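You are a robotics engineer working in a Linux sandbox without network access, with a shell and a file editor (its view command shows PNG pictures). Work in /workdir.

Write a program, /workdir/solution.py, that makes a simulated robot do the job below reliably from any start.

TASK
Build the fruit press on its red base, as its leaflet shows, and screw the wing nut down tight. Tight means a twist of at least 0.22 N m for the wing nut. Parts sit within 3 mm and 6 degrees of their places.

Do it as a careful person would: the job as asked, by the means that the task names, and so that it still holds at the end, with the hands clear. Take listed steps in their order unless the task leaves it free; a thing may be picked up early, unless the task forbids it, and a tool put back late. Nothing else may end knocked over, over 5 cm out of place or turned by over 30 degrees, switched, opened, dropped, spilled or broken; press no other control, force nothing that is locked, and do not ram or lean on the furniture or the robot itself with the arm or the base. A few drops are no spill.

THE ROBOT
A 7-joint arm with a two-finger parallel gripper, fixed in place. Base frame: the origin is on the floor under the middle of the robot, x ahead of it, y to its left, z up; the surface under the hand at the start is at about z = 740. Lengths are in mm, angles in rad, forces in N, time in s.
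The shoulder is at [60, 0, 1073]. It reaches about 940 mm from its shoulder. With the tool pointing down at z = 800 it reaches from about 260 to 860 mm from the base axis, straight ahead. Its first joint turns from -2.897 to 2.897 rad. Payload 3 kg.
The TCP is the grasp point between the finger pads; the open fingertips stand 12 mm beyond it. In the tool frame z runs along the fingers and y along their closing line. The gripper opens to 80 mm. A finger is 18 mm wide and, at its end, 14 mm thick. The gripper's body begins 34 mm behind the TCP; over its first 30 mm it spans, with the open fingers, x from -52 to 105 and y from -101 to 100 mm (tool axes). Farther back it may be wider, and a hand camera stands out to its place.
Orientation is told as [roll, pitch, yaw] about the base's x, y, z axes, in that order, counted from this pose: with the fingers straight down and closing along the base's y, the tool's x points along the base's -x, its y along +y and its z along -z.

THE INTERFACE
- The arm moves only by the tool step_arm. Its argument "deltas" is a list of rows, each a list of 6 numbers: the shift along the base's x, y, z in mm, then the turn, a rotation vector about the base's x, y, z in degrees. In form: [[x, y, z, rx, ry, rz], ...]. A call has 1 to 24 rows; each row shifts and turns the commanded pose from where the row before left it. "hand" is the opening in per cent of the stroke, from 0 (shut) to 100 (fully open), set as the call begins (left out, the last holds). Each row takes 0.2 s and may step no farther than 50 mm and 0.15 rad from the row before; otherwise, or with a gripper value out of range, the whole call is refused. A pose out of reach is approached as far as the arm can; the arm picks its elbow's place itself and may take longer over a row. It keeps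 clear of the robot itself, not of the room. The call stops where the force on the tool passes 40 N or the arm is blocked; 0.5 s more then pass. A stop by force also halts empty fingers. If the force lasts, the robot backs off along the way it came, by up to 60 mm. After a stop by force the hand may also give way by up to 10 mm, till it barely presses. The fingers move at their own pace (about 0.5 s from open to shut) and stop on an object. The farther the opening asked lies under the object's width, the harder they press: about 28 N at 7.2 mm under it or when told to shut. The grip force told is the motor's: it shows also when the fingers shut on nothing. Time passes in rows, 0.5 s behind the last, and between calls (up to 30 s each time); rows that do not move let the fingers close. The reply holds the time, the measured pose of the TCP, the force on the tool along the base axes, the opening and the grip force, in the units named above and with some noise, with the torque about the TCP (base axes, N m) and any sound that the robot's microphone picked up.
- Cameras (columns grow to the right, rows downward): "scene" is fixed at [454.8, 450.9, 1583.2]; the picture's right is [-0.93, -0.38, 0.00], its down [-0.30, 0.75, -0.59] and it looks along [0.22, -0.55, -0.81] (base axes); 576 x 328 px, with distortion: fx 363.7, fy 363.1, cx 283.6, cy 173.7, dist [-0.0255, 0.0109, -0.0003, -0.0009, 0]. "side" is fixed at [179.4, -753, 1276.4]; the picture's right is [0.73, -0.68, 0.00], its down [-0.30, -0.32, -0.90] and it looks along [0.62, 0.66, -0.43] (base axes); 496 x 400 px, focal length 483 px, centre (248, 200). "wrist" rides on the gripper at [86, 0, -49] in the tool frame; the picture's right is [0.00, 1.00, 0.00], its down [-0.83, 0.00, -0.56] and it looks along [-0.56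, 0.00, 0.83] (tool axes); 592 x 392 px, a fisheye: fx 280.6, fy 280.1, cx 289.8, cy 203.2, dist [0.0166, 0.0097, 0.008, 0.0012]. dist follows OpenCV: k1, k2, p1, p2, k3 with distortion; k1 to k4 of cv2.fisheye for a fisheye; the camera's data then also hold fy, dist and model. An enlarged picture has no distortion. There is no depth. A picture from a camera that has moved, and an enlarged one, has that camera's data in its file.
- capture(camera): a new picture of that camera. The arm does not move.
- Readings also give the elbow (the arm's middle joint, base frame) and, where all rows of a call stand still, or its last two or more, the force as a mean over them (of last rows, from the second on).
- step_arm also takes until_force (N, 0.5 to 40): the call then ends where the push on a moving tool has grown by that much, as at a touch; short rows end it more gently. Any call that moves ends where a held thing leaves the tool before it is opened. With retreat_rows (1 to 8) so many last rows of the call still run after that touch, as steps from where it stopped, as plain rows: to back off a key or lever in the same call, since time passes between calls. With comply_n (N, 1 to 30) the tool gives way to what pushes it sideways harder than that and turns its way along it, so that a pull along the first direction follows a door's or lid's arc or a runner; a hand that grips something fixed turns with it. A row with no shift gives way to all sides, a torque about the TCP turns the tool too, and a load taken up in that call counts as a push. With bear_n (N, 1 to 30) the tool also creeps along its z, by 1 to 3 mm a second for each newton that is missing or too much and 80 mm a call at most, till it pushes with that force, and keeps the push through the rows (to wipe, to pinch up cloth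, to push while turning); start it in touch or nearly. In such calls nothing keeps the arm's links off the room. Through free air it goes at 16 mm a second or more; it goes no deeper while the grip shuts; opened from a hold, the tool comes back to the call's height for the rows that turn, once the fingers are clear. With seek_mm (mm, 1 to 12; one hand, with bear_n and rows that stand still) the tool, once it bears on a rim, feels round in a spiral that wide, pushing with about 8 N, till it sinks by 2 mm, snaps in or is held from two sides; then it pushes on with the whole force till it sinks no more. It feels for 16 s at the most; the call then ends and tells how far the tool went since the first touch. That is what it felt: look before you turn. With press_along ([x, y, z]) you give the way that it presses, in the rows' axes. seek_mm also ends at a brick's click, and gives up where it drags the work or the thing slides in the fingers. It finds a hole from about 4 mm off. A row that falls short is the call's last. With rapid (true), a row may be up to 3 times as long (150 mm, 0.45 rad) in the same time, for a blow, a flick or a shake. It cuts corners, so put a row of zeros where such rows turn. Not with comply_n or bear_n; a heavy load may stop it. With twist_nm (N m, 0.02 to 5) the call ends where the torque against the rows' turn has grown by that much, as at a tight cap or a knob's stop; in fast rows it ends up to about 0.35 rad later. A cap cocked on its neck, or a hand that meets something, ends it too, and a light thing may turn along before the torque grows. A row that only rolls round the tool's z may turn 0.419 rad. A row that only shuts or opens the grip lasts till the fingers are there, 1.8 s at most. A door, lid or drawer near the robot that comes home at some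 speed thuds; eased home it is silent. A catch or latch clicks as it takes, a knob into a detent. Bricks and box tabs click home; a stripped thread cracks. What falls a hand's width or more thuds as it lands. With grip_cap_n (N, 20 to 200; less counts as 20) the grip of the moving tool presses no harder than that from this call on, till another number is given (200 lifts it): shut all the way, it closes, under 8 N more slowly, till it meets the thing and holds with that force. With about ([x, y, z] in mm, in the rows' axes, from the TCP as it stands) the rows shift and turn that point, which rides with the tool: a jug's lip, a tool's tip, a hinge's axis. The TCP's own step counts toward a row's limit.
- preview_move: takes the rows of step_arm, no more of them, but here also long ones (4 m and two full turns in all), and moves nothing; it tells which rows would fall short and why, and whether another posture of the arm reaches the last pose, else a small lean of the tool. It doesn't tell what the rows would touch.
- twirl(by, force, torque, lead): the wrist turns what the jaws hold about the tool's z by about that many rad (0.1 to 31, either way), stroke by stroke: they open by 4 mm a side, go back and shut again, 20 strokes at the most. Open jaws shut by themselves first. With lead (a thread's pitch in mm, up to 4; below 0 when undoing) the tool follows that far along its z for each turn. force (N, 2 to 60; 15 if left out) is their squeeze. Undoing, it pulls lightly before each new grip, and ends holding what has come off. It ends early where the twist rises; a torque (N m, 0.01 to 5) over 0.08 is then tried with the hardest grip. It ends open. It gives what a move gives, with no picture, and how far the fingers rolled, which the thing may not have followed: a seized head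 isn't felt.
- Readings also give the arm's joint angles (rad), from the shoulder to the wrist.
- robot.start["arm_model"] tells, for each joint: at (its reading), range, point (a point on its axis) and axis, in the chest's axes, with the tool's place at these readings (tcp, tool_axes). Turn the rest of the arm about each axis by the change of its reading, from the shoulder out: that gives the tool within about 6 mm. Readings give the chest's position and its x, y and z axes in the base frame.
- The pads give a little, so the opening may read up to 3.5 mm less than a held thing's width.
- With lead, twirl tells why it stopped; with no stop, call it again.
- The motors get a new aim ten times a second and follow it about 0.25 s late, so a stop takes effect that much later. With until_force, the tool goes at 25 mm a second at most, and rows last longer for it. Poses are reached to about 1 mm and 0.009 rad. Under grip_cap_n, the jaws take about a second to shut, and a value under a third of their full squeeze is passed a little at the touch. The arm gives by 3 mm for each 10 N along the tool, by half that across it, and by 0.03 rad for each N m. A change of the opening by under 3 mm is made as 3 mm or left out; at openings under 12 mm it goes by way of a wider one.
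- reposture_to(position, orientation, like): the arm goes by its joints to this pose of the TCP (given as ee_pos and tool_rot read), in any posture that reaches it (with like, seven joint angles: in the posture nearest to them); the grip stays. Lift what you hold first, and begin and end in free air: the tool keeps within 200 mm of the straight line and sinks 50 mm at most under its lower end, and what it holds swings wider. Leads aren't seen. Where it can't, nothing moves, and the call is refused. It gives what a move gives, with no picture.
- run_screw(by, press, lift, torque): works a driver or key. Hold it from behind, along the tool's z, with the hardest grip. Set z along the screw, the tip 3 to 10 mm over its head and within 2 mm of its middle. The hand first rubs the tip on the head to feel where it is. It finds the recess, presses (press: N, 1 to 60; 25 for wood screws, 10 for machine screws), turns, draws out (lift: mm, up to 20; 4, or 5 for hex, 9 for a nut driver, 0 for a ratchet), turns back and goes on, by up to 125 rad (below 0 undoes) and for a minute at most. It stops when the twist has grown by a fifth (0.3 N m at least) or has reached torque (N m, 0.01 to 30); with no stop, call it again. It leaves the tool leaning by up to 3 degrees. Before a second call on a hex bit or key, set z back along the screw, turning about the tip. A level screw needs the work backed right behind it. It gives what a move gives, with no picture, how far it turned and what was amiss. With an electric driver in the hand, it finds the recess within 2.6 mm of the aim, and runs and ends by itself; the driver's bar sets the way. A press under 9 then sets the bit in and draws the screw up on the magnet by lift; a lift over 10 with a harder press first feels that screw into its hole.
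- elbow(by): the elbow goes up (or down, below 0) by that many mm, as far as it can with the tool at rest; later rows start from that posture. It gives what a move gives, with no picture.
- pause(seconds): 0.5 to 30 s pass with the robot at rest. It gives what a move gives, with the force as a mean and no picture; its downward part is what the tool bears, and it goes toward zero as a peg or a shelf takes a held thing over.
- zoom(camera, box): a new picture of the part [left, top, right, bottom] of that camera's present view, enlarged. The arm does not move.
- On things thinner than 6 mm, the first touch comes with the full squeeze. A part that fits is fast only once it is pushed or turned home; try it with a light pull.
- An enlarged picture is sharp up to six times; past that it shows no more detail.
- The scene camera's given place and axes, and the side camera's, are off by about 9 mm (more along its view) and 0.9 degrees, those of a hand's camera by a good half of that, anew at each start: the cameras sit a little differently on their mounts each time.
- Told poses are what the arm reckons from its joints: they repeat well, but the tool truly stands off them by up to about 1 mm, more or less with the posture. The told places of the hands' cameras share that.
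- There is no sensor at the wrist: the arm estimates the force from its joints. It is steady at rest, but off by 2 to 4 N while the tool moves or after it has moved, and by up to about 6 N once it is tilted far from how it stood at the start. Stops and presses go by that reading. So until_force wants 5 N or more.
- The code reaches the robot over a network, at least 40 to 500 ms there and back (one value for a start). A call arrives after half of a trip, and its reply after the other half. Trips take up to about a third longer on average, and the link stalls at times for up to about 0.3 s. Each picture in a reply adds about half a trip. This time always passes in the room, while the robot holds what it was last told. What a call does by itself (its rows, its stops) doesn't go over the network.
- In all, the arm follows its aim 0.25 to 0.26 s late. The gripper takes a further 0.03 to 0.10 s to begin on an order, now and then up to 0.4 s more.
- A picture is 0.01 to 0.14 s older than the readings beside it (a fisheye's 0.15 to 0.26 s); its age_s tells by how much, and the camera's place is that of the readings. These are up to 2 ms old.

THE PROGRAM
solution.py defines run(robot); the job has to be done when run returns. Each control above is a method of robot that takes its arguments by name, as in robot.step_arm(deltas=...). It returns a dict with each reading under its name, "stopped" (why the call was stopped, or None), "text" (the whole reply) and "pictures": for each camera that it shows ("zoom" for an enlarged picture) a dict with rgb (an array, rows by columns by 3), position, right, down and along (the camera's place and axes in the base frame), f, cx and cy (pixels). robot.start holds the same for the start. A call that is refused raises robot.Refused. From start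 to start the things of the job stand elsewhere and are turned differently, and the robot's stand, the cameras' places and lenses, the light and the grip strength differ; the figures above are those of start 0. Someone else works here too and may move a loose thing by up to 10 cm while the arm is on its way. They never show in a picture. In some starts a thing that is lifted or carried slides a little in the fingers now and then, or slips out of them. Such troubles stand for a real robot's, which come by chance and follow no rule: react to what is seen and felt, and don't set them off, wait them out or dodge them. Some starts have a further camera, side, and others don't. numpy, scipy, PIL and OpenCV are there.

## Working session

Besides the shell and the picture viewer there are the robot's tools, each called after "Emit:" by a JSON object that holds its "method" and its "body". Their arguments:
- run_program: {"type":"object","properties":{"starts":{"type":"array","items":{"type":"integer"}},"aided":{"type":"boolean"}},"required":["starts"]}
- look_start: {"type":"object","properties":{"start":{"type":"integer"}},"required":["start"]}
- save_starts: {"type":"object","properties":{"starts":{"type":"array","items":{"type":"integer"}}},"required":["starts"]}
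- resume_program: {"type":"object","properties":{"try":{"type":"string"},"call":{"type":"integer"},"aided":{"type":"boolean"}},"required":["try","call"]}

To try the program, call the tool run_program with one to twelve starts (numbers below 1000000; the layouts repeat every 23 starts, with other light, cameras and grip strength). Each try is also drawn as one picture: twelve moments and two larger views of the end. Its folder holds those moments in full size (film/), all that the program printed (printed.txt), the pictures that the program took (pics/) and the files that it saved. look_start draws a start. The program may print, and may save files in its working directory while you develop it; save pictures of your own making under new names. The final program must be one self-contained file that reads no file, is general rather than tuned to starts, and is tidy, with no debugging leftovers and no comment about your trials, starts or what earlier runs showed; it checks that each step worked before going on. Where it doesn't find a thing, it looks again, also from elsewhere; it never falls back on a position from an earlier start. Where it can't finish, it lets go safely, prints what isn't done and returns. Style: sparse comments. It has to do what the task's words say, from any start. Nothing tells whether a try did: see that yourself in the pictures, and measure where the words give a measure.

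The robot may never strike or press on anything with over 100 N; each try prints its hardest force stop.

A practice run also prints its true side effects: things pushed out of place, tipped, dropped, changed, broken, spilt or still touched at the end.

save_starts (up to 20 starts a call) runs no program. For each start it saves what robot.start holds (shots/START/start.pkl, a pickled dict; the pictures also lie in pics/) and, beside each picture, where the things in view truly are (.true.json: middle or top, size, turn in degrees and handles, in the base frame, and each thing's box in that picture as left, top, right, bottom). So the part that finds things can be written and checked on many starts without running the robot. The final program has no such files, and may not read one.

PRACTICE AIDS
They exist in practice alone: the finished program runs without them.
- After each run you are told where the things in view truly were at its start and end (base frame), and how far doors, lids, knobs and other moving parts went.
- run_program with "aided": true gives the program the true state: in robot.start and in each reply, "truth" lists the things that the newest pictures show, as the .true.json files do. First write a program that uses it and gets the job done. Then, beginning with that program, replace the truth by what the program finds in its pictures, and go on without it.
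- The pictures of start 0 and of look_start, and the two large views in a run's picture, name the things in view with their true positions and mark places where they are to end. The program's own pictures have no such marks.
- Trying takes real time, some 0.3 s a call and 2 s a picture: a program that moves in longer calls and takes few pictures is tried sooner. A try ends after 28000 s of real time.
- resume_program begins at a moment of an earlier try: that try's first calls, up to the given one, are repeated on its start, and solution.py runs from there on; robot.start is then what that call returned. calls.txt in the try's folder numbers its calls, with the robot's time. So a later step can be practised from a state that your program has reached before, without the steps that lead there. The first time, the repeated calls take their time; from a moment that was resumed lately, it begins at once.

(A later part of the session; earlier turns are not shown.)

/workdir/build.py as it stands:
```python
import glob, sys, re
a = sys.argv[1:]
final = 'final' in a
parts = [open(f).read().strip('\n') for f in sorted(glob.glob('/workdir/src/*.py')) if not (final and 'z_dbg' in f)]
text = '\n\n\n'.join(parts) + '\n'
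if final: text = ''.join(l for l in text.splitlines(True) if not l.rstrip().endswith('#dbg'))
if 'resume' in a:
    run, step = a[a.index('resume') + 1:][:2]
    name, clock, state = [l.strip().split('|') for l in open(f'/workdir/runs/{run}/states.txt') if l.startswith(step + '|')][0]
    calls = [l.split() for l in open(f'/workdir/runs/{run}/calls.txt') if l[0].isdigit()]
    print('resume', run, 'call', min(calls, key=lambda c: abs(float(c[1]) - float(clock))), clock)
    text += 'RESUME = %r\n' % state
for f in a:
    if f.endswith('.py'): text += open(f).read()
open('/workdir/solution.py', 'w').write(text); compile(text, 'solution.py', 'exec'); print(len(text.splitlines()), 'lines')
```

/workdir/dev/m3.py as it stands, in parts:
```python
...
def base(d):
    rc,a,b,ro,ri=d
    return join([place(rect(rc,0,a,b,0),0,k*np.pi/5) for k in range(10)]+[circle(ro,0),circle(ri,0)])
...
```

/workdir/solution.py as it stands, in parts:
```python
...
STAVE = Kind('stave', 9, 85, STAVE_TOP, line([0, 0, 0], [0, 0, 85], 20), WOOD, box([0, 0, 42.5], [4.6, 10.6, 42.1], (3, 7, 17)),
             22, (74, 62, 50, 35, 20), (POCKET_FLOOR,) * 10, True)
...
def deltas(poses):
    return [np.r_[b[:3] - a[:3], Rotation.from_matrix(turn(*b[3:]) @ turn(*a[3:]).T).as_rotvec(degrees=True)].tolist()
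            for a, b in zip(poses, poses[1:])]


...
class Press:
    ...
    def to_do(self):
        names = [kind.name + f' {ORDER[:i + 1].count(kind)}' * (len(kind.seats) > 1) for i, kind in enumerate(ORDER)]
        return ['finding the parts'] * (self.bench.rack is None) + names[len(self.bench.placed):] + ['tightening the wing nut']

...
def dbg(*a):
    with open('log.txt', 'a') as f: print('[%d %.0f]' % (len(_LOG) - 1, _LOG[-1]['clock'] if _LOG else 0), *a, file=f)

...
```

```bash
cd /workdir && cp -r src src_v3 && python3 build.py final && cp solution.py /tmp/final_v3.py && cat > dev/x_slip.py <<'E'


class _Slippy:
    def __init__(self, press, chance):
        self.press, self.real, self.when, self.done, self.chance = press, press.arm.robot, None, Counter(), chance
        self.rng = np.random.default_rng(int(abs(press.arm.p[0] * press.arm.p[1])) + SEED)
        self.held = False
    def __getattr__(self, name): return getattr(self.real, name)
    def step_arm(self, deltas, **o):
        press = self.press
        now = press.arm.reply['clock']
        if not press.hold:
            self.when, self.held = None, False
        elif not self.held:
            self.held = True
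            self.done[press.to_do()[0]] += 1
            if self.rng.random() < self.chance(press.hold.kind) / self.done[press.to_do()[0]] ** 2: self.when = now + self.rng.uniform(2, 8.5)
        if self.when is not None and 'until_force' not in o:
            left = int((self.when - now) / .2)
            if left < len(deltas):
                if left > 0: self.real.step_arm(deltas=deltas[:left], **o)
                r = self.real.step_arm(deltas=deltas[max(left, 0):][:3], hand=min(100, (press.arm.opening + 6) / .8))
                r['text'] += '\nleft the tool'; r['stopped'] = 'left the tool'; self.when = None
                dbg('DROP', press.to_do()[0], np.array(r['ee_pos']) - press.bench.base.p)
                return r
        return self.real.step_arm(deltas=deltas, **o)


SEED = 1
def experiment(press):
    press.arm.robot = _Slippy(press, lambda kind: .5 if kind is STAVE else .8)
E
python3 build.py dev/x_slip.py
```

```text
1561 lines
1663 lines
```

Emit:
{"method": "run_program", "body": {"starts": [12,13,14,16,17,18]}}

```text
start 12: the program ran to its end; ended at 994 s after 777 calls; force stops 0; side effects: none; picture: runs/039_start12/film.png
truly, at the start (base frame, mm): oak stave middle [724.0, 168.0, 788.0], turned -168.0 degrees; oak stave middle [731.0, 131.0, 788.0], turned -168.0 degrees; oak stave middle [739.0, 93.0, 788.0], turned -168.0 degrees; oak stave middle [746.0, 56.0, 788.0], turned -168.0 degrees; oak stave middle [754.0, 19.0, 788.0], turned -168.0 degrees; oak stave middle [769.0, 177.0, 788.0], turned -168.0 degrees; oak stave middle [776.0, 140.0, 788.0], turned -168.0 degrees; oak stave middle [784.0, 102.0, 788.0], turned -168.0 degrees; oak stave middle [792.0, 65.0, 788.0], turned -168.0 degrees; oak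 stave middle [799.0, 28.0, 788.0], turned -168.0 degrees; strainer plate middle [444.0, -74.0, 748.0], turned 47.0 degrees; pressing plate middle [592.0, -238.0, 753.0], turned 121.0 degrees; pressing block middle [706.0, -290.0, 752.0], turned 5.0 degrees; pressing block middle [414.0, -309.0, 752.0], turned -170.0 degrees; thrust collar middle [689.0, -174.0, 744.0], turned 148.0 degrees; top hoop middle [558.0, 331.0, 746.0], turned -26.0 degrees
truly, at the end (base frame, mm): oak stave middle [623.0, 27.0, 812.0], turned 144.0 degrees; oak stave middle [697.0, 27.0, 812.0], turned -144.0 degrees; oak stave middle [646.0, -44.0, 812.0], turned 73.0 degrees; oak stave middle [646.0, 44.0, 812.0], turned -72.0 degrees; oak stave middle [614.0, 0.0, 812.0], turned 0.0 degrees; oak stave middle [706.0, 0.0, 812.0], turned -179.0 degrees; oak stave middle [674.0, -44.0, 812.0], turned -73.0 degrees; oak stave middle [623.0, -27.0, 812.0], turned -144.0 degrees; oak stave middle [787.0, -26.0, 745.0], turned 176.0 degrees; oak stave middle [697.0, -27.0, 812.0], turned -36.0 degrees; strainer plate middle [660.0, 0.0, 778.0], turned 54.0 degrees; pressing plate middle [592.0, -238.0, 753.0], turned 121.0 degrees; pressing block middle [706.0, -290.0, 752.0], turned 5.0 degrees; pressing block middle [414.0, -309.0, 752.0], turned -170.0 degrees; thrust collar middle [689.0, -174.0, 744.0], turned 148.0 degrees; top hoop middle [558.0, 331.0, 746.0], turned -26.0 degrees
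strainer: it slipped out of the fingers; trying again
stave 2: it slipped out of the fingers; trying again
stave 2: it slipped out of the fingers; trying again
stave 3: it slipped out of the fingers; trying again
stave 5: it slipped out of the fingers; trying again
stave 9: it slipped out of the fingers; trying again
Stopped: there is no way to grip the next stave. Not done: stave 10, pressing plate, top hoop, pressing block 1, pressing block 2, thrust collar, wing nut, tightening the wing nut

start 13: the program ran to its end; ended at 1295 s after 868 calls; force stops 0; side effects: none; picture: runs/039_start13/film.png
truly, at the start (base frame, mm): oak stave middle [687.0, 148.0, 788.0], turned 174.0 degrees; oak stave middle [684.0, 111.0, 788.0], turned 174.0 degrees; oak stave middle [680.0, 73.0, 788.0], turned 174.0 degrees; oak stave middle [676.0, 35.0, 788.0], turned 174.0 degrees; oak stave middle [672.0, -3.0, 788.0], turned 174.0 degrees; oak stave middle [733.0, 144.0, 788.0], turned 174.0 degrees; oak stave middle [729.0, 106.0, 788.0], turned 174.0 degrees; oak stave middle [725.0, 68.0, 788.0], turned 174.0 degrees; oak stave middle [722.0, 30.0, 788.0], turned 174.0 degrees; oak stave middle [718.0, -7.0, 788.0], turned 174.0 degrees; strainer plate middle [566.0, -280.0, 748.0], turned 3.0 degrees; pressing plate middle [712.0, -249.0, 753.0], turned -91.0 degrees; pressing block middle [465.0, -99.0, 752.0], turned 120.0 degrees; pressing block middle [738.0, -490.0, 752.0], turned 175.0 degrees; thrust collar middle [660.0, -387.0, 744.0], turned 109.0 degrees; top hoop middle [507.0, 111.0, 746.0], turned -32.0 degrees
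truly, at the end (base frame, mm): oak stave middle [688.0, 148.0, 788.0], turned 175.0 degrees; oak stave middle [647.0, -127.0, 812.0], turned -36.0 degrees; oak stave middle [596.0, -144.0, 812.0], turned 72.0 degrees; oak stave middle [573.0, -127.0, 812.0], turned -143.0 degrees; oak stave middle [627.0, 29.0, 745.0], turned 171.0 degrees; oak stave middle [573.0, -73.0, 812.0], turned 144.0 degrees; oak stave middle [647.0, -73.0, 812.0], turned -144.0 degrees; oak stave middle [682.0, -48.0, 756.0], turned -96.0 degrees; oak stave middle [596.0, -56.0, 812.0], turned 108.0 degrees; oak stave middle [564.0, -100.0, 812.0], turned 180.0 degrees; strainer plate middle [610.0, -100.0, 778.0], turned 16.0 degrees; pressing plate middle [712.0, -249.0, 753.0], turned -91.0 degrees; pressing block middle [465.0, -99.0, 752.0], turned 120.0 degrees; pressing block middle [738.0, -490.0, 752.0], turned 175.0 degrees; thrust collar middle [660.0, -387.0, 744.0], turned 109.0 degrees; top hoop middle [507.0, 111.0, 746.0], turned -32.0 degrees
strainer: it slipped out of the fingers; trying again
stave 1: it slipped out of the fingers; trying again
stave 2: it slipped out of the fingers; trying again
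stave 2: the hand did not get where it was sent; trying again
stave 2: it could not be set down there; trying again
stave 3: it slipped out of the fingers; trying again
stave 3: it slipped out of the fingers; trying again
stave 3: it slipped out of the fingers; trying again
stave 4: it slipped out of the fingers; trying again
stave 5: it slipped out of the fingers; trying again
stave 7: it slipped out of the fingers; trying again
stave 7: it could not be set down there; trying again
Stopped: there is no way to grip the next stave. Not done: stave 8, stave 9, stave 10, pressing plate, top hoop, pressing block 1, pressing block 2, thrust collar, wing nut, tightening the wing nut

start 14: the program ran to its end; ended at 5259 s after 3522 calls; force stops 0; side effects: none; picture: runs/039_start14/film.png
truly, at the start (base frame, mm): oak stave middle [794.0, 165.0, 788.0], turned 178.0 degrees; oak stave middle [793.0, 127.0, 788.0], turned 178.0 degrees; oak stave middle [792.0, 89.0, 788.0], turned 178.0 degrees; oak stave middle [790.0, 51.0, 788.0], turned 178.0 degrees; oak stave middle [789.0, 13.0, 788.0], turned 178.0 degrees; oak stave middle [840.0, 163.0, 788.0], turned 178.0 degrees; oak stave middle [839.0, 125.0, 788.0], turned 178.0 degrees; oak stave middle [838.0, 87.0, 788.0], turned 178.0 degrees; oak stave middle [836.0, 49.0, 788.0], turned 178.0 degrees; oak stave middle [835.0, 11.0, 788.0], turned 178.0 degrees; strainer plate middle [632.0, 5.0, 748.0], turned 84.0 degrees; pressing plate middle [622.0, -191.0, 753.0], turned -37.0 degrees; pressing block middle [588.0, -85.0, 752.0], turned 65.0 degrees; pressing block middle [486.0, -172.0, 752.0], turned -141.0 degrees; thrust collar middle [644.0, -333.0, 744.0], turned 126.0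 degrees; top hoop middle [651.0, 298.0, 746.0], turned -120.0 degrees
truly, at the end (base frame, mm): oak stave middle [670.0, -128.0, 813.0], turned -144.0 degrees; oak stave middle [672.0, -72.0, 813.0], turned -36.0 degrees; oak stave middle [753.0, -100.0, 813.0], turned -180.0 degrees; oak stave middle [696.0, -57.0, 813.0], turned 107.0 degrees; oak stave middle [746.0, -126.0, 813.0], turned -36.0 degrees; oak stave middle [723.0, -58.0, 813.0], turned 72.0 degrees; oak stave middle [724.0, -144.0, 812.0], turned 109.0 degrees; oak stave middle [745.0, -74.0, 813.0], turned -144.0 degrees; oak stave middle [695.0, -145.0, 813.0], turned 72.0 degrees; oak stave middle [661.0, -100.0, 813.0], turned 180.0 degrees; strainer plate middle [710.0, -100.0, 778.0], turned 97.0 degrees; pressing plate middle [710.0, -100.0, 799.0], turned -40.0 degrees; pressing block middle [711.0, -100.0, 889.0], turned 50.0 degrees; pressing block middle [681.0, -108.0, 870.0], turned -126.0 degrees; thrust collar middle [644.0, -333.0, 744.0], turned 126.0 degrees; top hoop middle [704.0, -103.0, 854.0], turned -151.0 degrees
stave 1: it slipped out of the fingers; trying again
stave 1: the hand did not get where it was sent; trying again
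stave 3: it slipped out of the fingers; trying again
stave 5: it slipped out of the fingers; trying again
stave 3: it is not where it was seen; trying again
stave 3: it is not where it was seen; trying again
stave 4: the fingers did not shut on it; trying again
stave 8: it slipped out of the fingers; trying again
stave 8: it is not where it was seen; trying again
stave 10: it slipped out of the fingers; trying again
pressing plate: it slipped out of the fingers; trying again
top hoop: it slipped out of the fingers; trying again
top hoop: it slipped out of the fingers; trying again
pressing block 1: it slipped out of the fingers; trying again
pressing block 1: it does not show in its place; trying again
pressing block 1: it is not where it was seen; trying again
pressing block 1: it does not show in its place; trying again
pressing block 1: it is not where it was seen; trying again
Stopped: the pressing block was not found. Not done: pressing block 1, pressing block 2, thrust collar, wing nut, tightening the wing nut

start 16: the program ran to its end; ended at 476 s after 398 calls; force stops 0; side effects: none; picture: runs/039_start16/film.png
truly, at the start (base frame, mm): oak stave middle [659.0, 385.0, 788.0], turned -171.0 degrees; oak stave middle [665.0, 347.0, 788.0], turned -171.0 degrees; oak stave middle [671.0, 310.0, 788.0], turned -171.0 degrees; oak stave middle [677.0, 272.0, 788.0], turned -171.0 degrees; oak stave middle [683.0, 234.0, 788.0], turned -171.0 degrees; oak stave middle [705.0, 392.0, 788.0], turned -171.0 degrees; oak stave middle [711.0, 354.0, 788.0], turned -171.0 degrees; oak stave middle [717.0, 317.0, 788.0], turned -171.0 degrees; oak stave middle [723.0, 279.0, 788.0], turned -171.0 degrees; oak stave middle [729.0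, 242.0, 788.0], turned -171.0 degrees; strainer plate middle [453.0, -92.0, 748.0], turned -168.0 degrees; pressing plate middle [716.0, 110.0, 753.0], turned -129.0 degrees; pressing block middle [715.0, -193.0, 752.0], turned -168.0 degrees; pressing block middle [479.0, 139.0, 752.0], turned -72.0 degrees; thrust collar middle [652.0, -127.0, 744.0], turned -127.0 degrees; top hoop middle [482.0, 358.0, 746.0], turned 34.0 degrees
truly, at the end (base frame, mm): oak stave middle [662.0, 377.0, 788.0], turned -172.0 degrees; oak stave middle [667.0, 339.0, 788.0], turned -172.0 degrees; oak stave middle [672.0, 301.0, 788.0], turned -172.0 degrees; oak stave middle [596.0, 106.0, 812.0], turned -108.0 degrees; oak stave middle [564.0, 150.0, 812.0], turned 180.0 degrees; oak stave middle [707.0, 383.0, 788.0], turned -172.0 degrees; oak stave middle [713.0, 346.0, 788.0], turned -172.0 degrees; oak stave middle [718.0, 308.0, 788.0], turned -172.0 degrees; oak stave middle [724.0, 270.0, 788.0], turned -172.0 degrees; oak stave middle [752.0, 170.0, 745.0], turned -122.0 degrees; strainer plate middle [610.0, 150.0, 778.0], turned -130.0 degrees; pressing plate middle [613.0, -72.0, 753.0], turned -138.0 degrees; pressing block middle [715.0, -193.0, 752.0], turned -168.0 degrees; pressing block middle [479.0, 139.0, 752.0], turned -72.0 degrees; thrust collar middle [652.0, -127.0, 744.0], turned -127.0 degrees; top hoop middle [482.0, 358.0, 746.0], turned 34.0 degrees
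strainer: it slipped out of the fingers; trying again
stave 1: it slipped out of the fingers; trying again
stave 1: it slipped out of the fingers; trying again
stave 3: it is not where it was seen; trying again
stave 3: it is not where it was seen; trying again
Stopped: it slipped out of the fingers. Not done: stave 3, stave 4, stave 5, stave 6, stave 7, stave 8, stave 9, stave 10, pressing plate, top hoop, pressing block 1, pressing block 2, thrust collar, wing nut, tightening the wing nut

start 17: the program ran to its end; ended at 368 s after 325 calls; force stops 0; side effects: none; picture: runs/039_start17/film.png
truly, at the start (base frame, mm): oak stave middle [388.0, 696.0, 788.0], turned -134.0 degrees; oak stave middle [415.0, 669.0, 788.0], turned -134.0 degrees; oak stave middle [442.0, 643.0, 788.0], turned -134.0 degrees; oak stave middle [469.0, 616.0, 788.0], turned -134.0 degrees; oak stave middle [497.0, 590.0, 788.0], turned -134.0 degrees; oak stave middle [420.0, 729.0, 788.0], turned -134.0 degrees; oak stave middle [447.0, 702.0, 788.0], turned -134.0 degrees; oak stave middle [474.0, 676.0, 788.0], turned -134.0 degrees; oak stave middle [502.0, 649.0, 788.0], turned -134.0 degrees; oak stave middle [529.0, 622.0, 788.0], turned -134.0 degrees; strainer plate middle [823.0, 316.0, 748.0], turned -179.0 degrees; pressing plate middle [412.0, 432.0, 753.0], turned 21.0 degrees; pressing block middle [539.0, 192.0, 752.0], turned 7.0 degrees; pressing block middle [725.0, 444.0, 752.0], turned -103.0 degrees; thrust collar middle [629.0, 306.0, 744.0], turned 160.0 degrees; top hoop middle [261.0, 563.0, 746.0], turned -46.0 degrees
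truly, at the end (base frame, mm): oak stave middle [388.0, 696.0, 788.0], turned -134.0 degrees; oak stave middle [415.0, 669.0, 788.0], turned -134.0 degrees; oak stave middle [443.0, 643.0, 788.0], turned -134.0 degrees; oak stave middle [183.0, 617.0, 751.0], turned 94.0 degrees; oak stave middle [505.0, 434.0, 812.0], turned -135.0 degrees; oak stave middle [420.0, 729.0, 788.0], turned -134.0 degrees; oak stave middle [447.0, 702.0, 788.0], turned -134.0 degrees; oak stave middle [475.0, 676.0, 788.0], turned -134.0 degrees; oak stave middle [502.0, 650.0, 788.0], turned -134.0 degrees; oak stave middle [496.0, 487.0, 812.0], turned 153.0 degrees; strainer plate middle [538.0, 466.0, 778.0], turned 59.0 degrees; pressing plate middle [412.0, 432.0, 753.0], turned 21.0 degrees; pressing block middle [539.0, 192.0, 752.0], turned 7.0 degrees; pressing block middle [725.0, 444.0, 752.0], turned -103.0 degrees; thrust collar middle [629.0, 306.0, 744.0], turned 160.0 degrees; top hoop middle [261.0, 563.0, 746.0], turned -46.0 degrees
stave 3: it slipped out of the fingers; trying again
stave 3: the hand did not get where it was sent; trying again
stave 3: it could not be set down there; trying again
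stave 3: it could not be set down there; trying again
stave 3: it could not be set down there; trying again
stave 3: it could not be set down there; trying again
stave 3: it could not be set down there; trying again
Stopped: there is no free place to set a part down. Not done: stave 3, stave 4, stave 5, stave 6, stave 7, stave 8, stave 9, stave 10, pressing plate, top hoop, pressing block 1, pressing block 2, thrust collar, wing nut, tightening the wing nut

start 18: the program ran to its end; ended at 1549 s after 1229 calls; force stops 0; side effects: none; picture: runs/039_start18/film.png
truly, at the start (base frame, mm): oak stave middle [719.0, 112.0, 788.0], turned -176.0 degrees; oak stave middle [721.0, 74.0, 788.0], turned -176.0 degrees; oak stave middle [724.0, 36.0, 788.0], turned -176.0 degrees; oak stave middle [726.0, -2.0, 788.0], turned -176.0 degrees; oak stave middle [729.0, -40.0, 788.0], turned -176.0 degrees; oak stave middle [765.0, 115.0, 788.0], turned -176.0 degrees; oak stave middle [767.0, 77.0, 788.0], turned -176.0 degrees; oak stave middle [770.0, 39.0, 788.0], turned -176.0 degrees; oak stave middle [772.0, 1.0, 788.0], turned -176.0 degrees; oak stave middle [775.0, -37.0, 788.0], turned -176.0 degrees; strainer plate middle [535.0, -243.0, 748.0], turned -124.0 degrees; pressing plate middle [525.0, -141.0, 753.0], turned 92.0 degrees; pressing block middle [718.0, -276.0, 752.0], turned 169.0 degrees; pressing block middle [725.0, -357.0, 752.0], turned 148.0 degrees; thrust collar middle [651.0, -366.0, 744.0], turned -65.0 degrees; top hoop middle [515.0, 201.0, 746.0], turned -40.0 degrees
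truly, at the end (base frame, mm): oak stave middle [622.0, -177.0, 812.0], turned -144.0 degrees; oak stave middle [623.0, -123.0, 812.0], turned 144.0 degrees; oak stave middle [697.0, -123.0, 813.0], turned -144.0 degrees; oak stave middle [646.0, -194.0, 812.0], turned -108.0 degrees; oak stave middle [614.0, -149.0, 812.0], turned -180.0 degrees; oak stave middle [674.0, -194.0, 813.0], turned -72.0 degrees; oak stave middle [674.0, -106.0, 812.0], turned 72.0 degrees; oak stave middle [706.0, -150.0, 812.0], turned 0.0 degrees; oak stave middle [698.0, -177.0, 813.0], turned -36.0 degrees; oak stave middle [646.0, -106.0, 812.0], turned 108.0 degrees; strainer plate middle [660.0, -150.0, 778.0], turned -131.0 degrees; pressing plate middle [660.0, -150.0, 799.0], turned 96.0 degrees; pressing block middle [661.0, -150.0, 848.0], turned -88.0 degrees; pressing block middle [660.0, -150.0, 824.0], turned 162.0 degrees; thrust collar middle [661.0, -150.0, 864.0], turned -50.0 degrees; top hoop middle [660.0, -150.0, 854.0], turned -76.0 degrees
strainer: it slipped out of the fingers; trying again
stave 6: it slipped out of the fingers; trying again
stave 6: it could not be set down there; trying again
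stave 10: it slipped out of the fingers; trying again
pressing plate: it slipped out of the fingers; trying again
top hoop: it slipped out of the fingers; trying again
pressing block 1: it slipped out of the fingers; trying again
pressing block 2: it slipped out of the fingers; trying again
wing nut: it slipped out of the fingers; trying again
The press is built and its wing nut is tight.
```

```bash
cd /workdir && for s in 12 17 16; do echo == $s; grep -E -A0 "DROP|MISSED|!|make room|push|found|set down|down at|unwind|examined|drawn|grip stave|rack|GiveUp|Missed" runs/039_start$s/log.txt | grep -v -E "stock|^--"| cut -c1-200 | tail -32; done
```

```text
== 12
[42 321] down at 1.4718178673977036 [ 472.81 -110.89  739.31]
[45 383] unwind [-2.213, -0.452, 2.251, 2.054, 0.456, 0.843, 1.026]
[46 395] DROP stave 3 [-14.32 -43.19 197.19]
[46 395]   ! 407.9 [645.2 -43.1 936.9] ['heard: thud', 'left the tool']
[46 395] MISSED stave 3 it slipped out of the fingers
[54 451] examined stave [ 807.49 -129.79  742.91] [([806.5, -129.6, 744.6], 1.55, 0.81), ([806.6, -129.6, 744.2], 1.55, 0.8), ([806.2, -129.3, 746.0], 1.57, 0.79)]
[54 451] found stave [ 774.29 -101.87  743.97] -0.7116175858063878 1.5549186096758592 0.007119284835373734 0.8137253465919602
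[54 451] grip stave 46.8 [ -9.02  -0.   -71.05] 1.59 [ 785.14 -110.27  753.21] [-0.45  0.    0.  ] 38.03 2.68
[55 464] set down [469.54 -99.95 752.92] [-0.24  0.02  0.  ] -1.5707963267948966
[55 464] down at 0.07930798204074563 [ 538.58 -117.08  744.31]
[55 464] grip stave 30.0 [  8.9   0.  -71. ] -1.57 [ 524.98 -113.76  753.21] [-0.24  0.    0.  ] 38.0 12.85
[56 490] set down [469.54 -99.95 753.2 ] [-0.24 -0.    0.  ] 1.5707963267948966
[56 490] down at 0.4999999999998863 [401.88 -83.53 744.31]
[56 490] grip stave 16.4 [ 11.89  -0.   -76.2 ] -0.97 [ 475.91 -101.6   756.2 ] [-0.24  0.6   0.  ] 38.0 11.98
[57 515] set down [469.54 -99.95 815.56] [-1.29 -0.97  0.  ] 0.0
[57 515] down at 4.741056973786499 [ 472.95 -110.72  739.31]
[65 636] DROP stave 5 [ 84.48  65.21 264.09]
[65 636]   ! 644.4 [ 744.    65.3 1003.8] ['heard: thud', 'left the tool']
[65 636] MISSED stave 5 it slipped out of the fingers
[68 659] unwind [-1.548, 0.188, 1.67, 2.218, -0.279, 0.75, 0.195]
[73 702] examined stave [786.98 -26.44 745.31] [([786.4, -25.9, 744.5], 1.56, 0.75), ([787.4, -26.0, 744.0], 1.56, 0.73), ([786.5, -26.2, 749.1], 1.46, 0.61)]
[73 702] found stave [743.92 -27.13 744.04] 0.03010285831993762 1.5597385881330665 -3.078612264139509 0.7472580337821921
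[86 848] DROP stave 9 [ 76.28 136.51 269.99]
[86 848]   ! 858.6 [ 735.8  136.6 1009.7] ['heard: thud', 'left the tool']
[86 848] MISSED stave 9 it slipped out of the fingers
[94 905] examined stave [658.97 177.79 745.4 ] [([658.4, 177.9, 744.1], 1.55, 0.88), ([659.0, 177.6, 744.2], 1.56, 0.86), ([658.9, 178.4, 747.8], 1.56, 0.61)]
[94 905] found stave [624.35 203.3  743.14] -0.6402918560743736 1.5487152079923263 -0.0217599855916286 0.8761652374040874
[94 905] grip stave 19.9 [ 12.6    0.   -64.26] -0.89 [640.76 191.07 756.19] [2.5 0.7 0. ] 38.21 7.88
[95 918] set down [469.54 -99.95 803.64] [-1.29 -0.89  0.  ] 0.0
[95 918] down at 1.5581103314768825 [ 473.42 -111.42  739.31]
    raise GiveUp('there is no way to grip the next stave')
<run_path>.GiveUp: there is no way to grip the next stave
== 17
[18 82] rack [458.82 657.98 739.63] 0.7978069550761958 0.6895473
[29 190] DROP stave 3 [-37.32  85.6  264.37]
[29 190]   ! 199.3 [ 500.2  551.5 1004. ] ['heard: thud', 'left the tool']
[29 190] MISSED stave 3 it slipped out of the fingers
[37 244] examined stave [395.88 598.08 745.62] [([395.5, 598.1, 745.0], 1.56, 0.82), ([395.8, 598.0, 744.8], 1.57, 0.8), ([396.6, 599.3, 743.1], 1.56, 0.75)]
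[37 244] found stave [358.07 618.15 744.29] -0.49214613855824557 1.5550836727355801 -3.1208164489369925 0.8170944043174316
[37 244] grip stave 33.9 [ 11.53  -0.   -76.66] -0.79 [364.99 613.61 755.95] [2.91 0.8  0.  ] 38.16 5.44
[38 261] set down [445.44 289.21 815.71] [ 0.64 -0.79  0.  ] 0.0
[38 261] MISSED stave 3 the hand did not get where it was sent
[38 261] set down [445.44 289.21 815.71] [ 0.12 -0.79  0.  ] 0.0
[38 261] MISSED stave 3 it could not be set down there
[38 261] set down [678.64 126.36 815.71] [ 0.2  -0.79  0.  ] 0.0
[38 261] MISSED stave 3 it could not be set down there
[38 261] set down [774.23 278.31 815.71] [ 0.37 -0.79  0.  ] 0.0
[38 261] MISSED stave 3 it could not be set down there
[38 261] set down [240.75 706.58 815.71] [ 1.32 -0.79  0.  ] 0.0
[38 261] MISSED stave 3 it could not be set down there
[38 261] set down [134.59 600.61 815.71] [ 1.45 -0.79  0.  ] 0.0
[38 261] MISSED stave 3 it could not be set down there
    raise GiveUp('there is no free place to set a part down')
<run_path>.GiveUp: there is no free place to set a part down
== 16
[18 80] rack [694.57 312.29 738.3 ] 0.15414294676230184 0.7510458
[19 88] drawn out [ 0.47 -0.18]
[19 88] set down [ 544.85 -230.73  764.6 ] [-0.44  0.    0.  ] 0.0
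[19 88]   ! 100.0 [ 588.9 -130.9  946.7] ['heard: thud', 'stopped in row 7: the held thing left the tool; the commanded pose is now the measured one']
[19 88] MISSED strainer it slipped out of the fingers
[27 145] examined pressing plate [614.07 -73.17 751.3 ] [([613.2, -73.2, 752.2], 0.01, 0.83), ([613.3, -73.2, 752.1], 0.01, 0.81), ([613.5, -73.7, 749.8], 3.09, 0.46)]
[27 145] found pressing plate [613.23 -73.07 738.3 ] 3.8964728380961455 0.0 0.0 0.8257648786800701
[31 199] DROP stave 1 [ 73.77  84.23 264.4 ]
[31 199] MISSED stave 1 it slipped out of the fingers
[39 253] examined stave [684.23 240.95 793.51] [([682.7, 239.7, 792.7], 0.18, 0.75), ([682.9, 239.3, 790.6], 0.19, 0.71), ([682.6, 240.6, 797.5], 0.18, 0.63)]
[39 253] found stave [683.3  232.2  750.86] 1.6533811461961452 0.17757514588115975 1.664238834949744 0.7492821817090817
[39 253] grip stave 8.9 [  0.   -0.  -75.4] -0.18 [682.2  245.47 825.07] [1.65 0.   0.  ] 28.01 9.6
[40 260] DROP stave 1 [ 71.67  96.23 129.5 ]
[40 260] MISSED stave 1 it slipped out of the fingers
[43 282] unwind [2.157, 0.248, -1.812, 2.269, 0.354, 0.749, -0.25]
[48 322] examined stave [684.66 232.1  788.12] [([683.1, 232.5, 787.3], 0.01, 0.69), ([683.0, 232.5, 786.4], 0.02, 0.63), ([683.0, 232.5, 803.8], 0.0, 0.61)]
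[48 322] found stave [683.24 232.35 744.77] -2.9980306280370606 0.0 0.0 0.6870751412854946
[56 392] rack again [ 1.84 -1.16  0.  ] -0.02163253716846225 0.65333384
[56 392] MISSED stave 3 it is not where it was seen
[58 407] rack again [0.16 0.23 0.  ] -0.00015084515388066877 0.6730419
[58 407] MISSED stave 3 it is not where it was seen
[66 453] examined stave [730.87 232.3  793.63] [([729.2, 232.0, 793.4], 0.18, 0.74), ([729.2, 232.2, 792.2], 0.18, 0.7), ([729.4, 230.6, 801.7], 0.18, 0.64)]
[66 453] found stave [727.84 239.66 751.62] -1.3957331633603483 0.18309932677456428 -1.5870201673607442 0.7427401703450268
[66 453] grip stave 8.6 [  0.    -0.   -75.44] 0.18 [730.23 226.14 825.79] [1.75 0.   0.  ] 26.36 9.37
[67 460] DROP stave 3 [119.47  77.03 130.3 ]
    raise Missed('it slipped out of the fingers')
<run_path>.Missed: it slipped out of the fingers
[67 460] set down [445.16 -30.58 813.04] [-0.08  0.18  0.  ] 0.0
```

View /workdir/runs/039_start12/film.png

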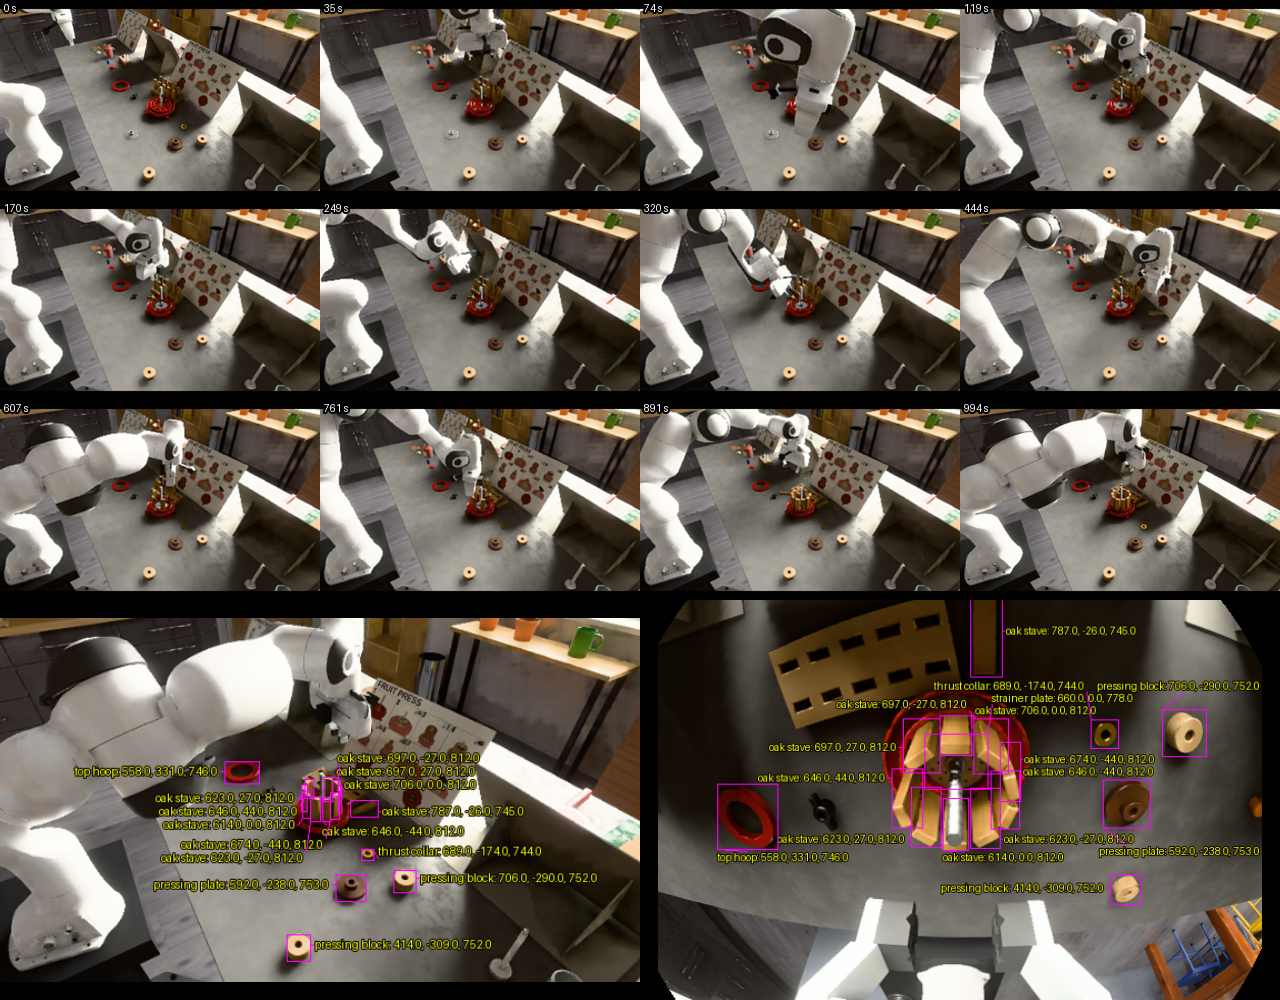

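```bash
cd /workdir && for s in 13; do echo == $s; grep -E -A0 "DROP|MISSED|!|make room|push|found|set down|down at|drawn|grip stave|rack|GiveUp|Missed" runs/039_start$s/log.txt | grep -v -E "stock|^--|heard|slipped"| cut -c1-170 | tail -52; done; grep -n "until_force': 7" runs/039_start17/moves.txt | tail -6 | cut -c1-330
```

```text
== 13
[18 82] rack [702.32  70.86 739.66] 3.040811129637949 0.69731706
[20 102] DROP strainer [ -0.26   0.61 193.24]
[21 107] found strainer [610.06 -99.11 769.66] 0.0 0.0 0.0 0.0
[22 110] DROP stave 1 [ 60.84  97.01 264.34]
[30 165] found stave [631.93  72.09 744.76] -1.7083216375591794 1.5621350632966893 0.04207989317154488 0.8729524912643705
[35 222] DROP stave 2 [-14.46  43.81 265.34]
[43 285] found stave [583.53  66.48 744.45] 1.120097632279543 1.5648695718769348 3.1169857433014028 0.8679400659386475
[43 285] grip stave 37.6 [ 17.02   0.   -76.07] -0.98 [587.91  74.25 761.53] [-1.76  0.6   0.  ] 30.25 1.7
[44 310] set down [594.46 280.87 814.93] [ 0.48 -0.98  0.  ] 0.0
[44 310] MISSED stave 2 the hand did not get where it was sent
[44 310] set down [594.46 280.87 814.93] [ 1.01 -0.98  0.  ] 0.0
[44 310] MISSED stave 2 it could not be set down there
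[44 310] set down [419.46 280.59 814.93] [ 1.19 -0.98  0.  ] 0.0
[44 310] down at 4.772588647563225 [425.77 296.06 739.26]
[48 402] DROP stave 3 [ 70.04 172.01 266.14]
[56 455] found stave [634.29  77.97 764.66] -0.013831494202301339 1.5673611335761166 -3.119471491989986 0.8306233241958761
[56 455] grip stave 24.0 [-13.57   0.   -76.14] 0.97 [643.1   77.85 778.26] [-0.01 -0.6   0.  ] 38.22 1.5
[57 470] set down [ 470.35 -279.33  814.71] [-0.6   0.97  0.  ] 0.0
[57 470] DROP stave 3 [ 33.54 176.41 258.94]
[65 531] found stave [628.    61.53 763.72] 0.2575250764052106 1.558978832696016 -3.105023620218224 0.7722058666959621
[65 531] grip stave 34.5 [-14.44  -0.   -75.97] 0.98 [636.5   64.34 778.26] [-0.  -0.6  0. ] 38.37 1.5
[66 555] set down [ 470.35 -279.33  815.32] [-0.6   0.98  0.  ] 0.0
[74 615] found stave [ 463.44 -274.61  739.66] -3.748611062690059 0.0 0.0 0.8137098047015541
[78 662] DROP stave 4 [ 37.14 -28.09 197.74]
[86 724] found stave [712.3  -75.23 747.48] 2.387113469491408 1.3633744185128862 2.893271354757435 0.7749500649864158
[90 788] DROP stave 5 [ 75.54 248.01 264.34]
[98 841] found stave [620.93 -11.45 752.74] 1.4355449635439264 1.5624823556059837 -0.1145500429598519 0.7202069537567121
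[105 985] DROP stave 7 [-38.36 -27.59 201.24]
[113 1048] found stave [ 574.32 -126.48  777.37] 2.861946867764419 0.20734533617851333 0.8599352130743787 0.7116038100293114
[113 1048] grip stave 25.4 [  0.     0.   -75.24] 0.15 [ 559.68 -122.2   851.03] [-1.59  0.1   0.  ] 36.7 3.32
[122 1140] found stave [ 584.02 -273.64  744.07] 1.7486302808128458 1.5533579568395885 3.110965331454131 0.8066822518247896
[122 1140] grip stave 16.9 [ 11.93  -0.   -75.91] -0.99 [ 582.45 -264.9   756.15] [-1.39  0.6   0.  ] 38.3 10.04
[123 1167] set down [ 495.35 -279.29  815.55] [-1.09 -0.99  0.  ] 0.0
[123 1167] MISSED stave 7 it could not be set down there
[123 1167] set down [ 445.61 -439.37  815.55] [-0.85 -0.99  0.  ] 0.0
[123 1167] down at 1.9495713742113594 [ 453.21 -448.18  739.26]
    raise GiveUp('there is no way to grip the next stave')
<run_path>.GiveUp: there is no way to grip the next stave
180:295.8 10 [  0.    0.2 -29.9   0.    0.    0. ] {'until_force': 7} -> [446.2 289.2 820.8] [ 0.12 -0.79  0.  ] F [-2.1, 1.2, -0.4] [-0.14, -0.3, -0.01] op 21.2 elb [20.0, 295.1, 1206.9] J [-1.18 -1.03  1.99  2.68 -0.35 -0.57  1.51] ['stopped in row 10: the force on the tool changed by as much as was asked; the commanded po']
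192:310.2 10 [ -0.1   0.  -29.9   0.    0.    0. ] {'until_force': 7} -> [679.2 126.8 822.2] [ 0.2  -0.78  0.  ] F [-1.0, 3.0, -1.1] [-0.23, -0.22, -0.09] op 21.1 elb [320.1, 45.1, 1266.2] J [ 0.15  0.68  0.06  2.25  0.05 -0.57 -0.07] ['out of reach, approached as far as the arm can: row 9 (row 9: joint 6 at its end (1 is at ']
204:326.2 11 [ -0.1  -0.2 -30.1   0.    0.    0. ] {'until_force': 7} -> [774.2 278.6 822. ] [ 0.38 -0.79 -0.  ] F [-2.6, 2.9, -0.6] [-0.11, -0.34, -0.25] op 21.1 elb [339.8, 109.0, 1202.1] J [ 0.37  0.91 -0.    1.73 -0.02 -0.29  0.01] ['stopped in row 11: the force on the tool changed by as much as was asked; the commanded po']
216:344.7 11 [  0.1  -0.  -30.    0.    0.    0. ] {'until_force': 7} -> [240.3 707.5 821.8] [ 1.33 -0.79 -0.01] F [-1.2, 1.2, 1.4] [0.05, 0.01, -0.09] op 21.1 elb [109.1, 288.0, 1219.0] J [ 1.48  0.86 -0.26  1.86 -0.38 -0.39  0.48] ['stopped in row 11: the force on the tool changed by as much as was asked; the commanded po']
228:358.4 13 [ -0.   -0.9 -38.3   0.    0.    0. ] {'until_force': 7} -> [134.7 601.8 845.3] [ 1.45 -0.77 -0.01] F [0.5, 1.0, -1.8] [0.28, -0.05, -0.02] op 21.1 elb [79.0, 240.9, 1292.1] J [ 1.52  0.58 -0.09  2.36 -0.05 -0.57  0.08] ['out of reach, approached as far as the arm can: row 5 (row 5: joint 6 at its end (1 is at ']
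232:365.4 4 [   0.1   -0.3 -139.2    0.     0.     0. ] {'until_force': 7} -> [135.2 602.1 842.2] [ 1.45 -0.77 -0.01] F [-1.8, 0.4, -0.2] [0.17, -0.18, -0.18] op 21.1 elb [85.9, 242.9, 1289.9] J [ 1.47  0.59 -0.03  2.36 -0.   -0.58  0.01] ['out of reach, approached as far as the arm can: row 3 (row 3: joint 6 at its end (1 is at
```

```bash
cd /workdir && for s in 14; do echo == $s; grep -E -A0 "DROP|MISSED|!|make room|push|found|set down|down at|drawn|grip (top|press)|rack|GiveUp|Missed|seat (top|press)|release" runs/039_start$s/log.txt | grep -v -E "stock|^--|heard|slipped"| cut -c1-150 | tail -36; done; grep -B3 -A3 "could not" runs/039_start18/log.txt | cut -c1-150
```

```text
== 14
[545 3729] seat pressing block 0.15
[553 3795] found pressing block [ 671.81 -110.62  859.73] 4.634560155507267 0.0 0.0 0.7716271345318522
[553 3795] grip pressing block 0.0 [  0.   0. -19.] 0.0 [587.79 -87.38 758.23] [-0.26  0.    0.  ] 64 10.23
[554 3833] drawn out [-2.7   1.42]
[555 3847] release [ 711.6 -100.3  890.8] 28.6 of 47.0
[556 3859] seat pressing block 0.08
[557 3863] seat pressing block 0.08
[558 3869] seat pressing block 0.1
[558 3869] MISSED pressing block 1 it does not show in its place
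[559 3872] seat pressing block 0.09
[560 3876] seat pressing block 0.08
[561 3882] seat pressing block 0.11
[569 3955] found pressing block [711.06 -99.85 877.06] -1.4620383195447633 0.0 0.0 0.7463687763933885
[569 3955] grip pressing block 1.5 [  0.   0. -19.] 0.0 [ 671.81 -110.62  878.73] [-0.08  0.    0.  ] 64 7.51
[570 3994] MISSED pressing block 1 it is not where it was seen
[571 3998] seat pressing block 0.08
[572 4002] seat pressing block 0.09
[573 4008] seat pressing block 0.11
[637 4586] found pressing block [ 666.32 -113.03  866.24] 0.2536477747718112 0.7000693088868046 1.6609532105997624 0.6695045584268516
[637 4586] grip pressing block 0.1 [  0.   0. -19.] 0.0 [711.06 -99.85 896.06] [0.11 0.   0.  ] 64 9.77
[639 4608] release [ 710.  -100.4  895.6] 24.7 of 27.6
[640 4620] seat pressing block 0.18
[641 4624] seat pressing block 0.07
[642 4630] seat pressing block 0.1
[642 4630] MISSED pressing block 1 it does not show in its place
[643 4633] seat pressing block 0.11
[644 4637] seat pressing block 0.18
[645 4642] seat pressing block 0.1
[653 4708] found pressing block [ 710.81 -100.49  876.36] -2.9778480143310917 0.0 0.0 0.764882949698831
[653 4708] grip pressing block 10.3 [  0.    -0.   -21.99] 0.68 [ 680.05 -109.97  883.09] [3.13 0.   0.  ] 64 7.08
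[654 4747] MISSED pressing block 1 it is not where it was seen
[655 4752] seat pressing block 0.1
[656 4754] seat pressing block 0.11
[657 4758] seat pressing block 0.06
    raise GiveUp(f'the {kind.name} was not found')
<run_path>.GiveUp: the pressing block was not found
[58 487] last look stave [-0.09  0.  ] 0.96 1.0
[58 487] preview would fall short: row 21 (row 21: joint 2, 5 at its end (1 is at the shoulder); short by 11.0 mm and 0.017 rad; no clear posture reac
[58 487] set down [ 470.75 -329.22  816.23] [-1.2  -0.97  0.  ] 0.0
[58 487] MISSED stave 6 it could not be set down there
[58 487] set down [ 471.   -529.22  816.23] [-0.91 -0.97  0.  ] 0.0
[58 487] down at 1.2703408657573618 [ 474.87 -534.27  740.14]
[58 487] stave [721.25  74.1  746.24] [0.07 0.   0.  ] pocket 2.51 -0.63
```

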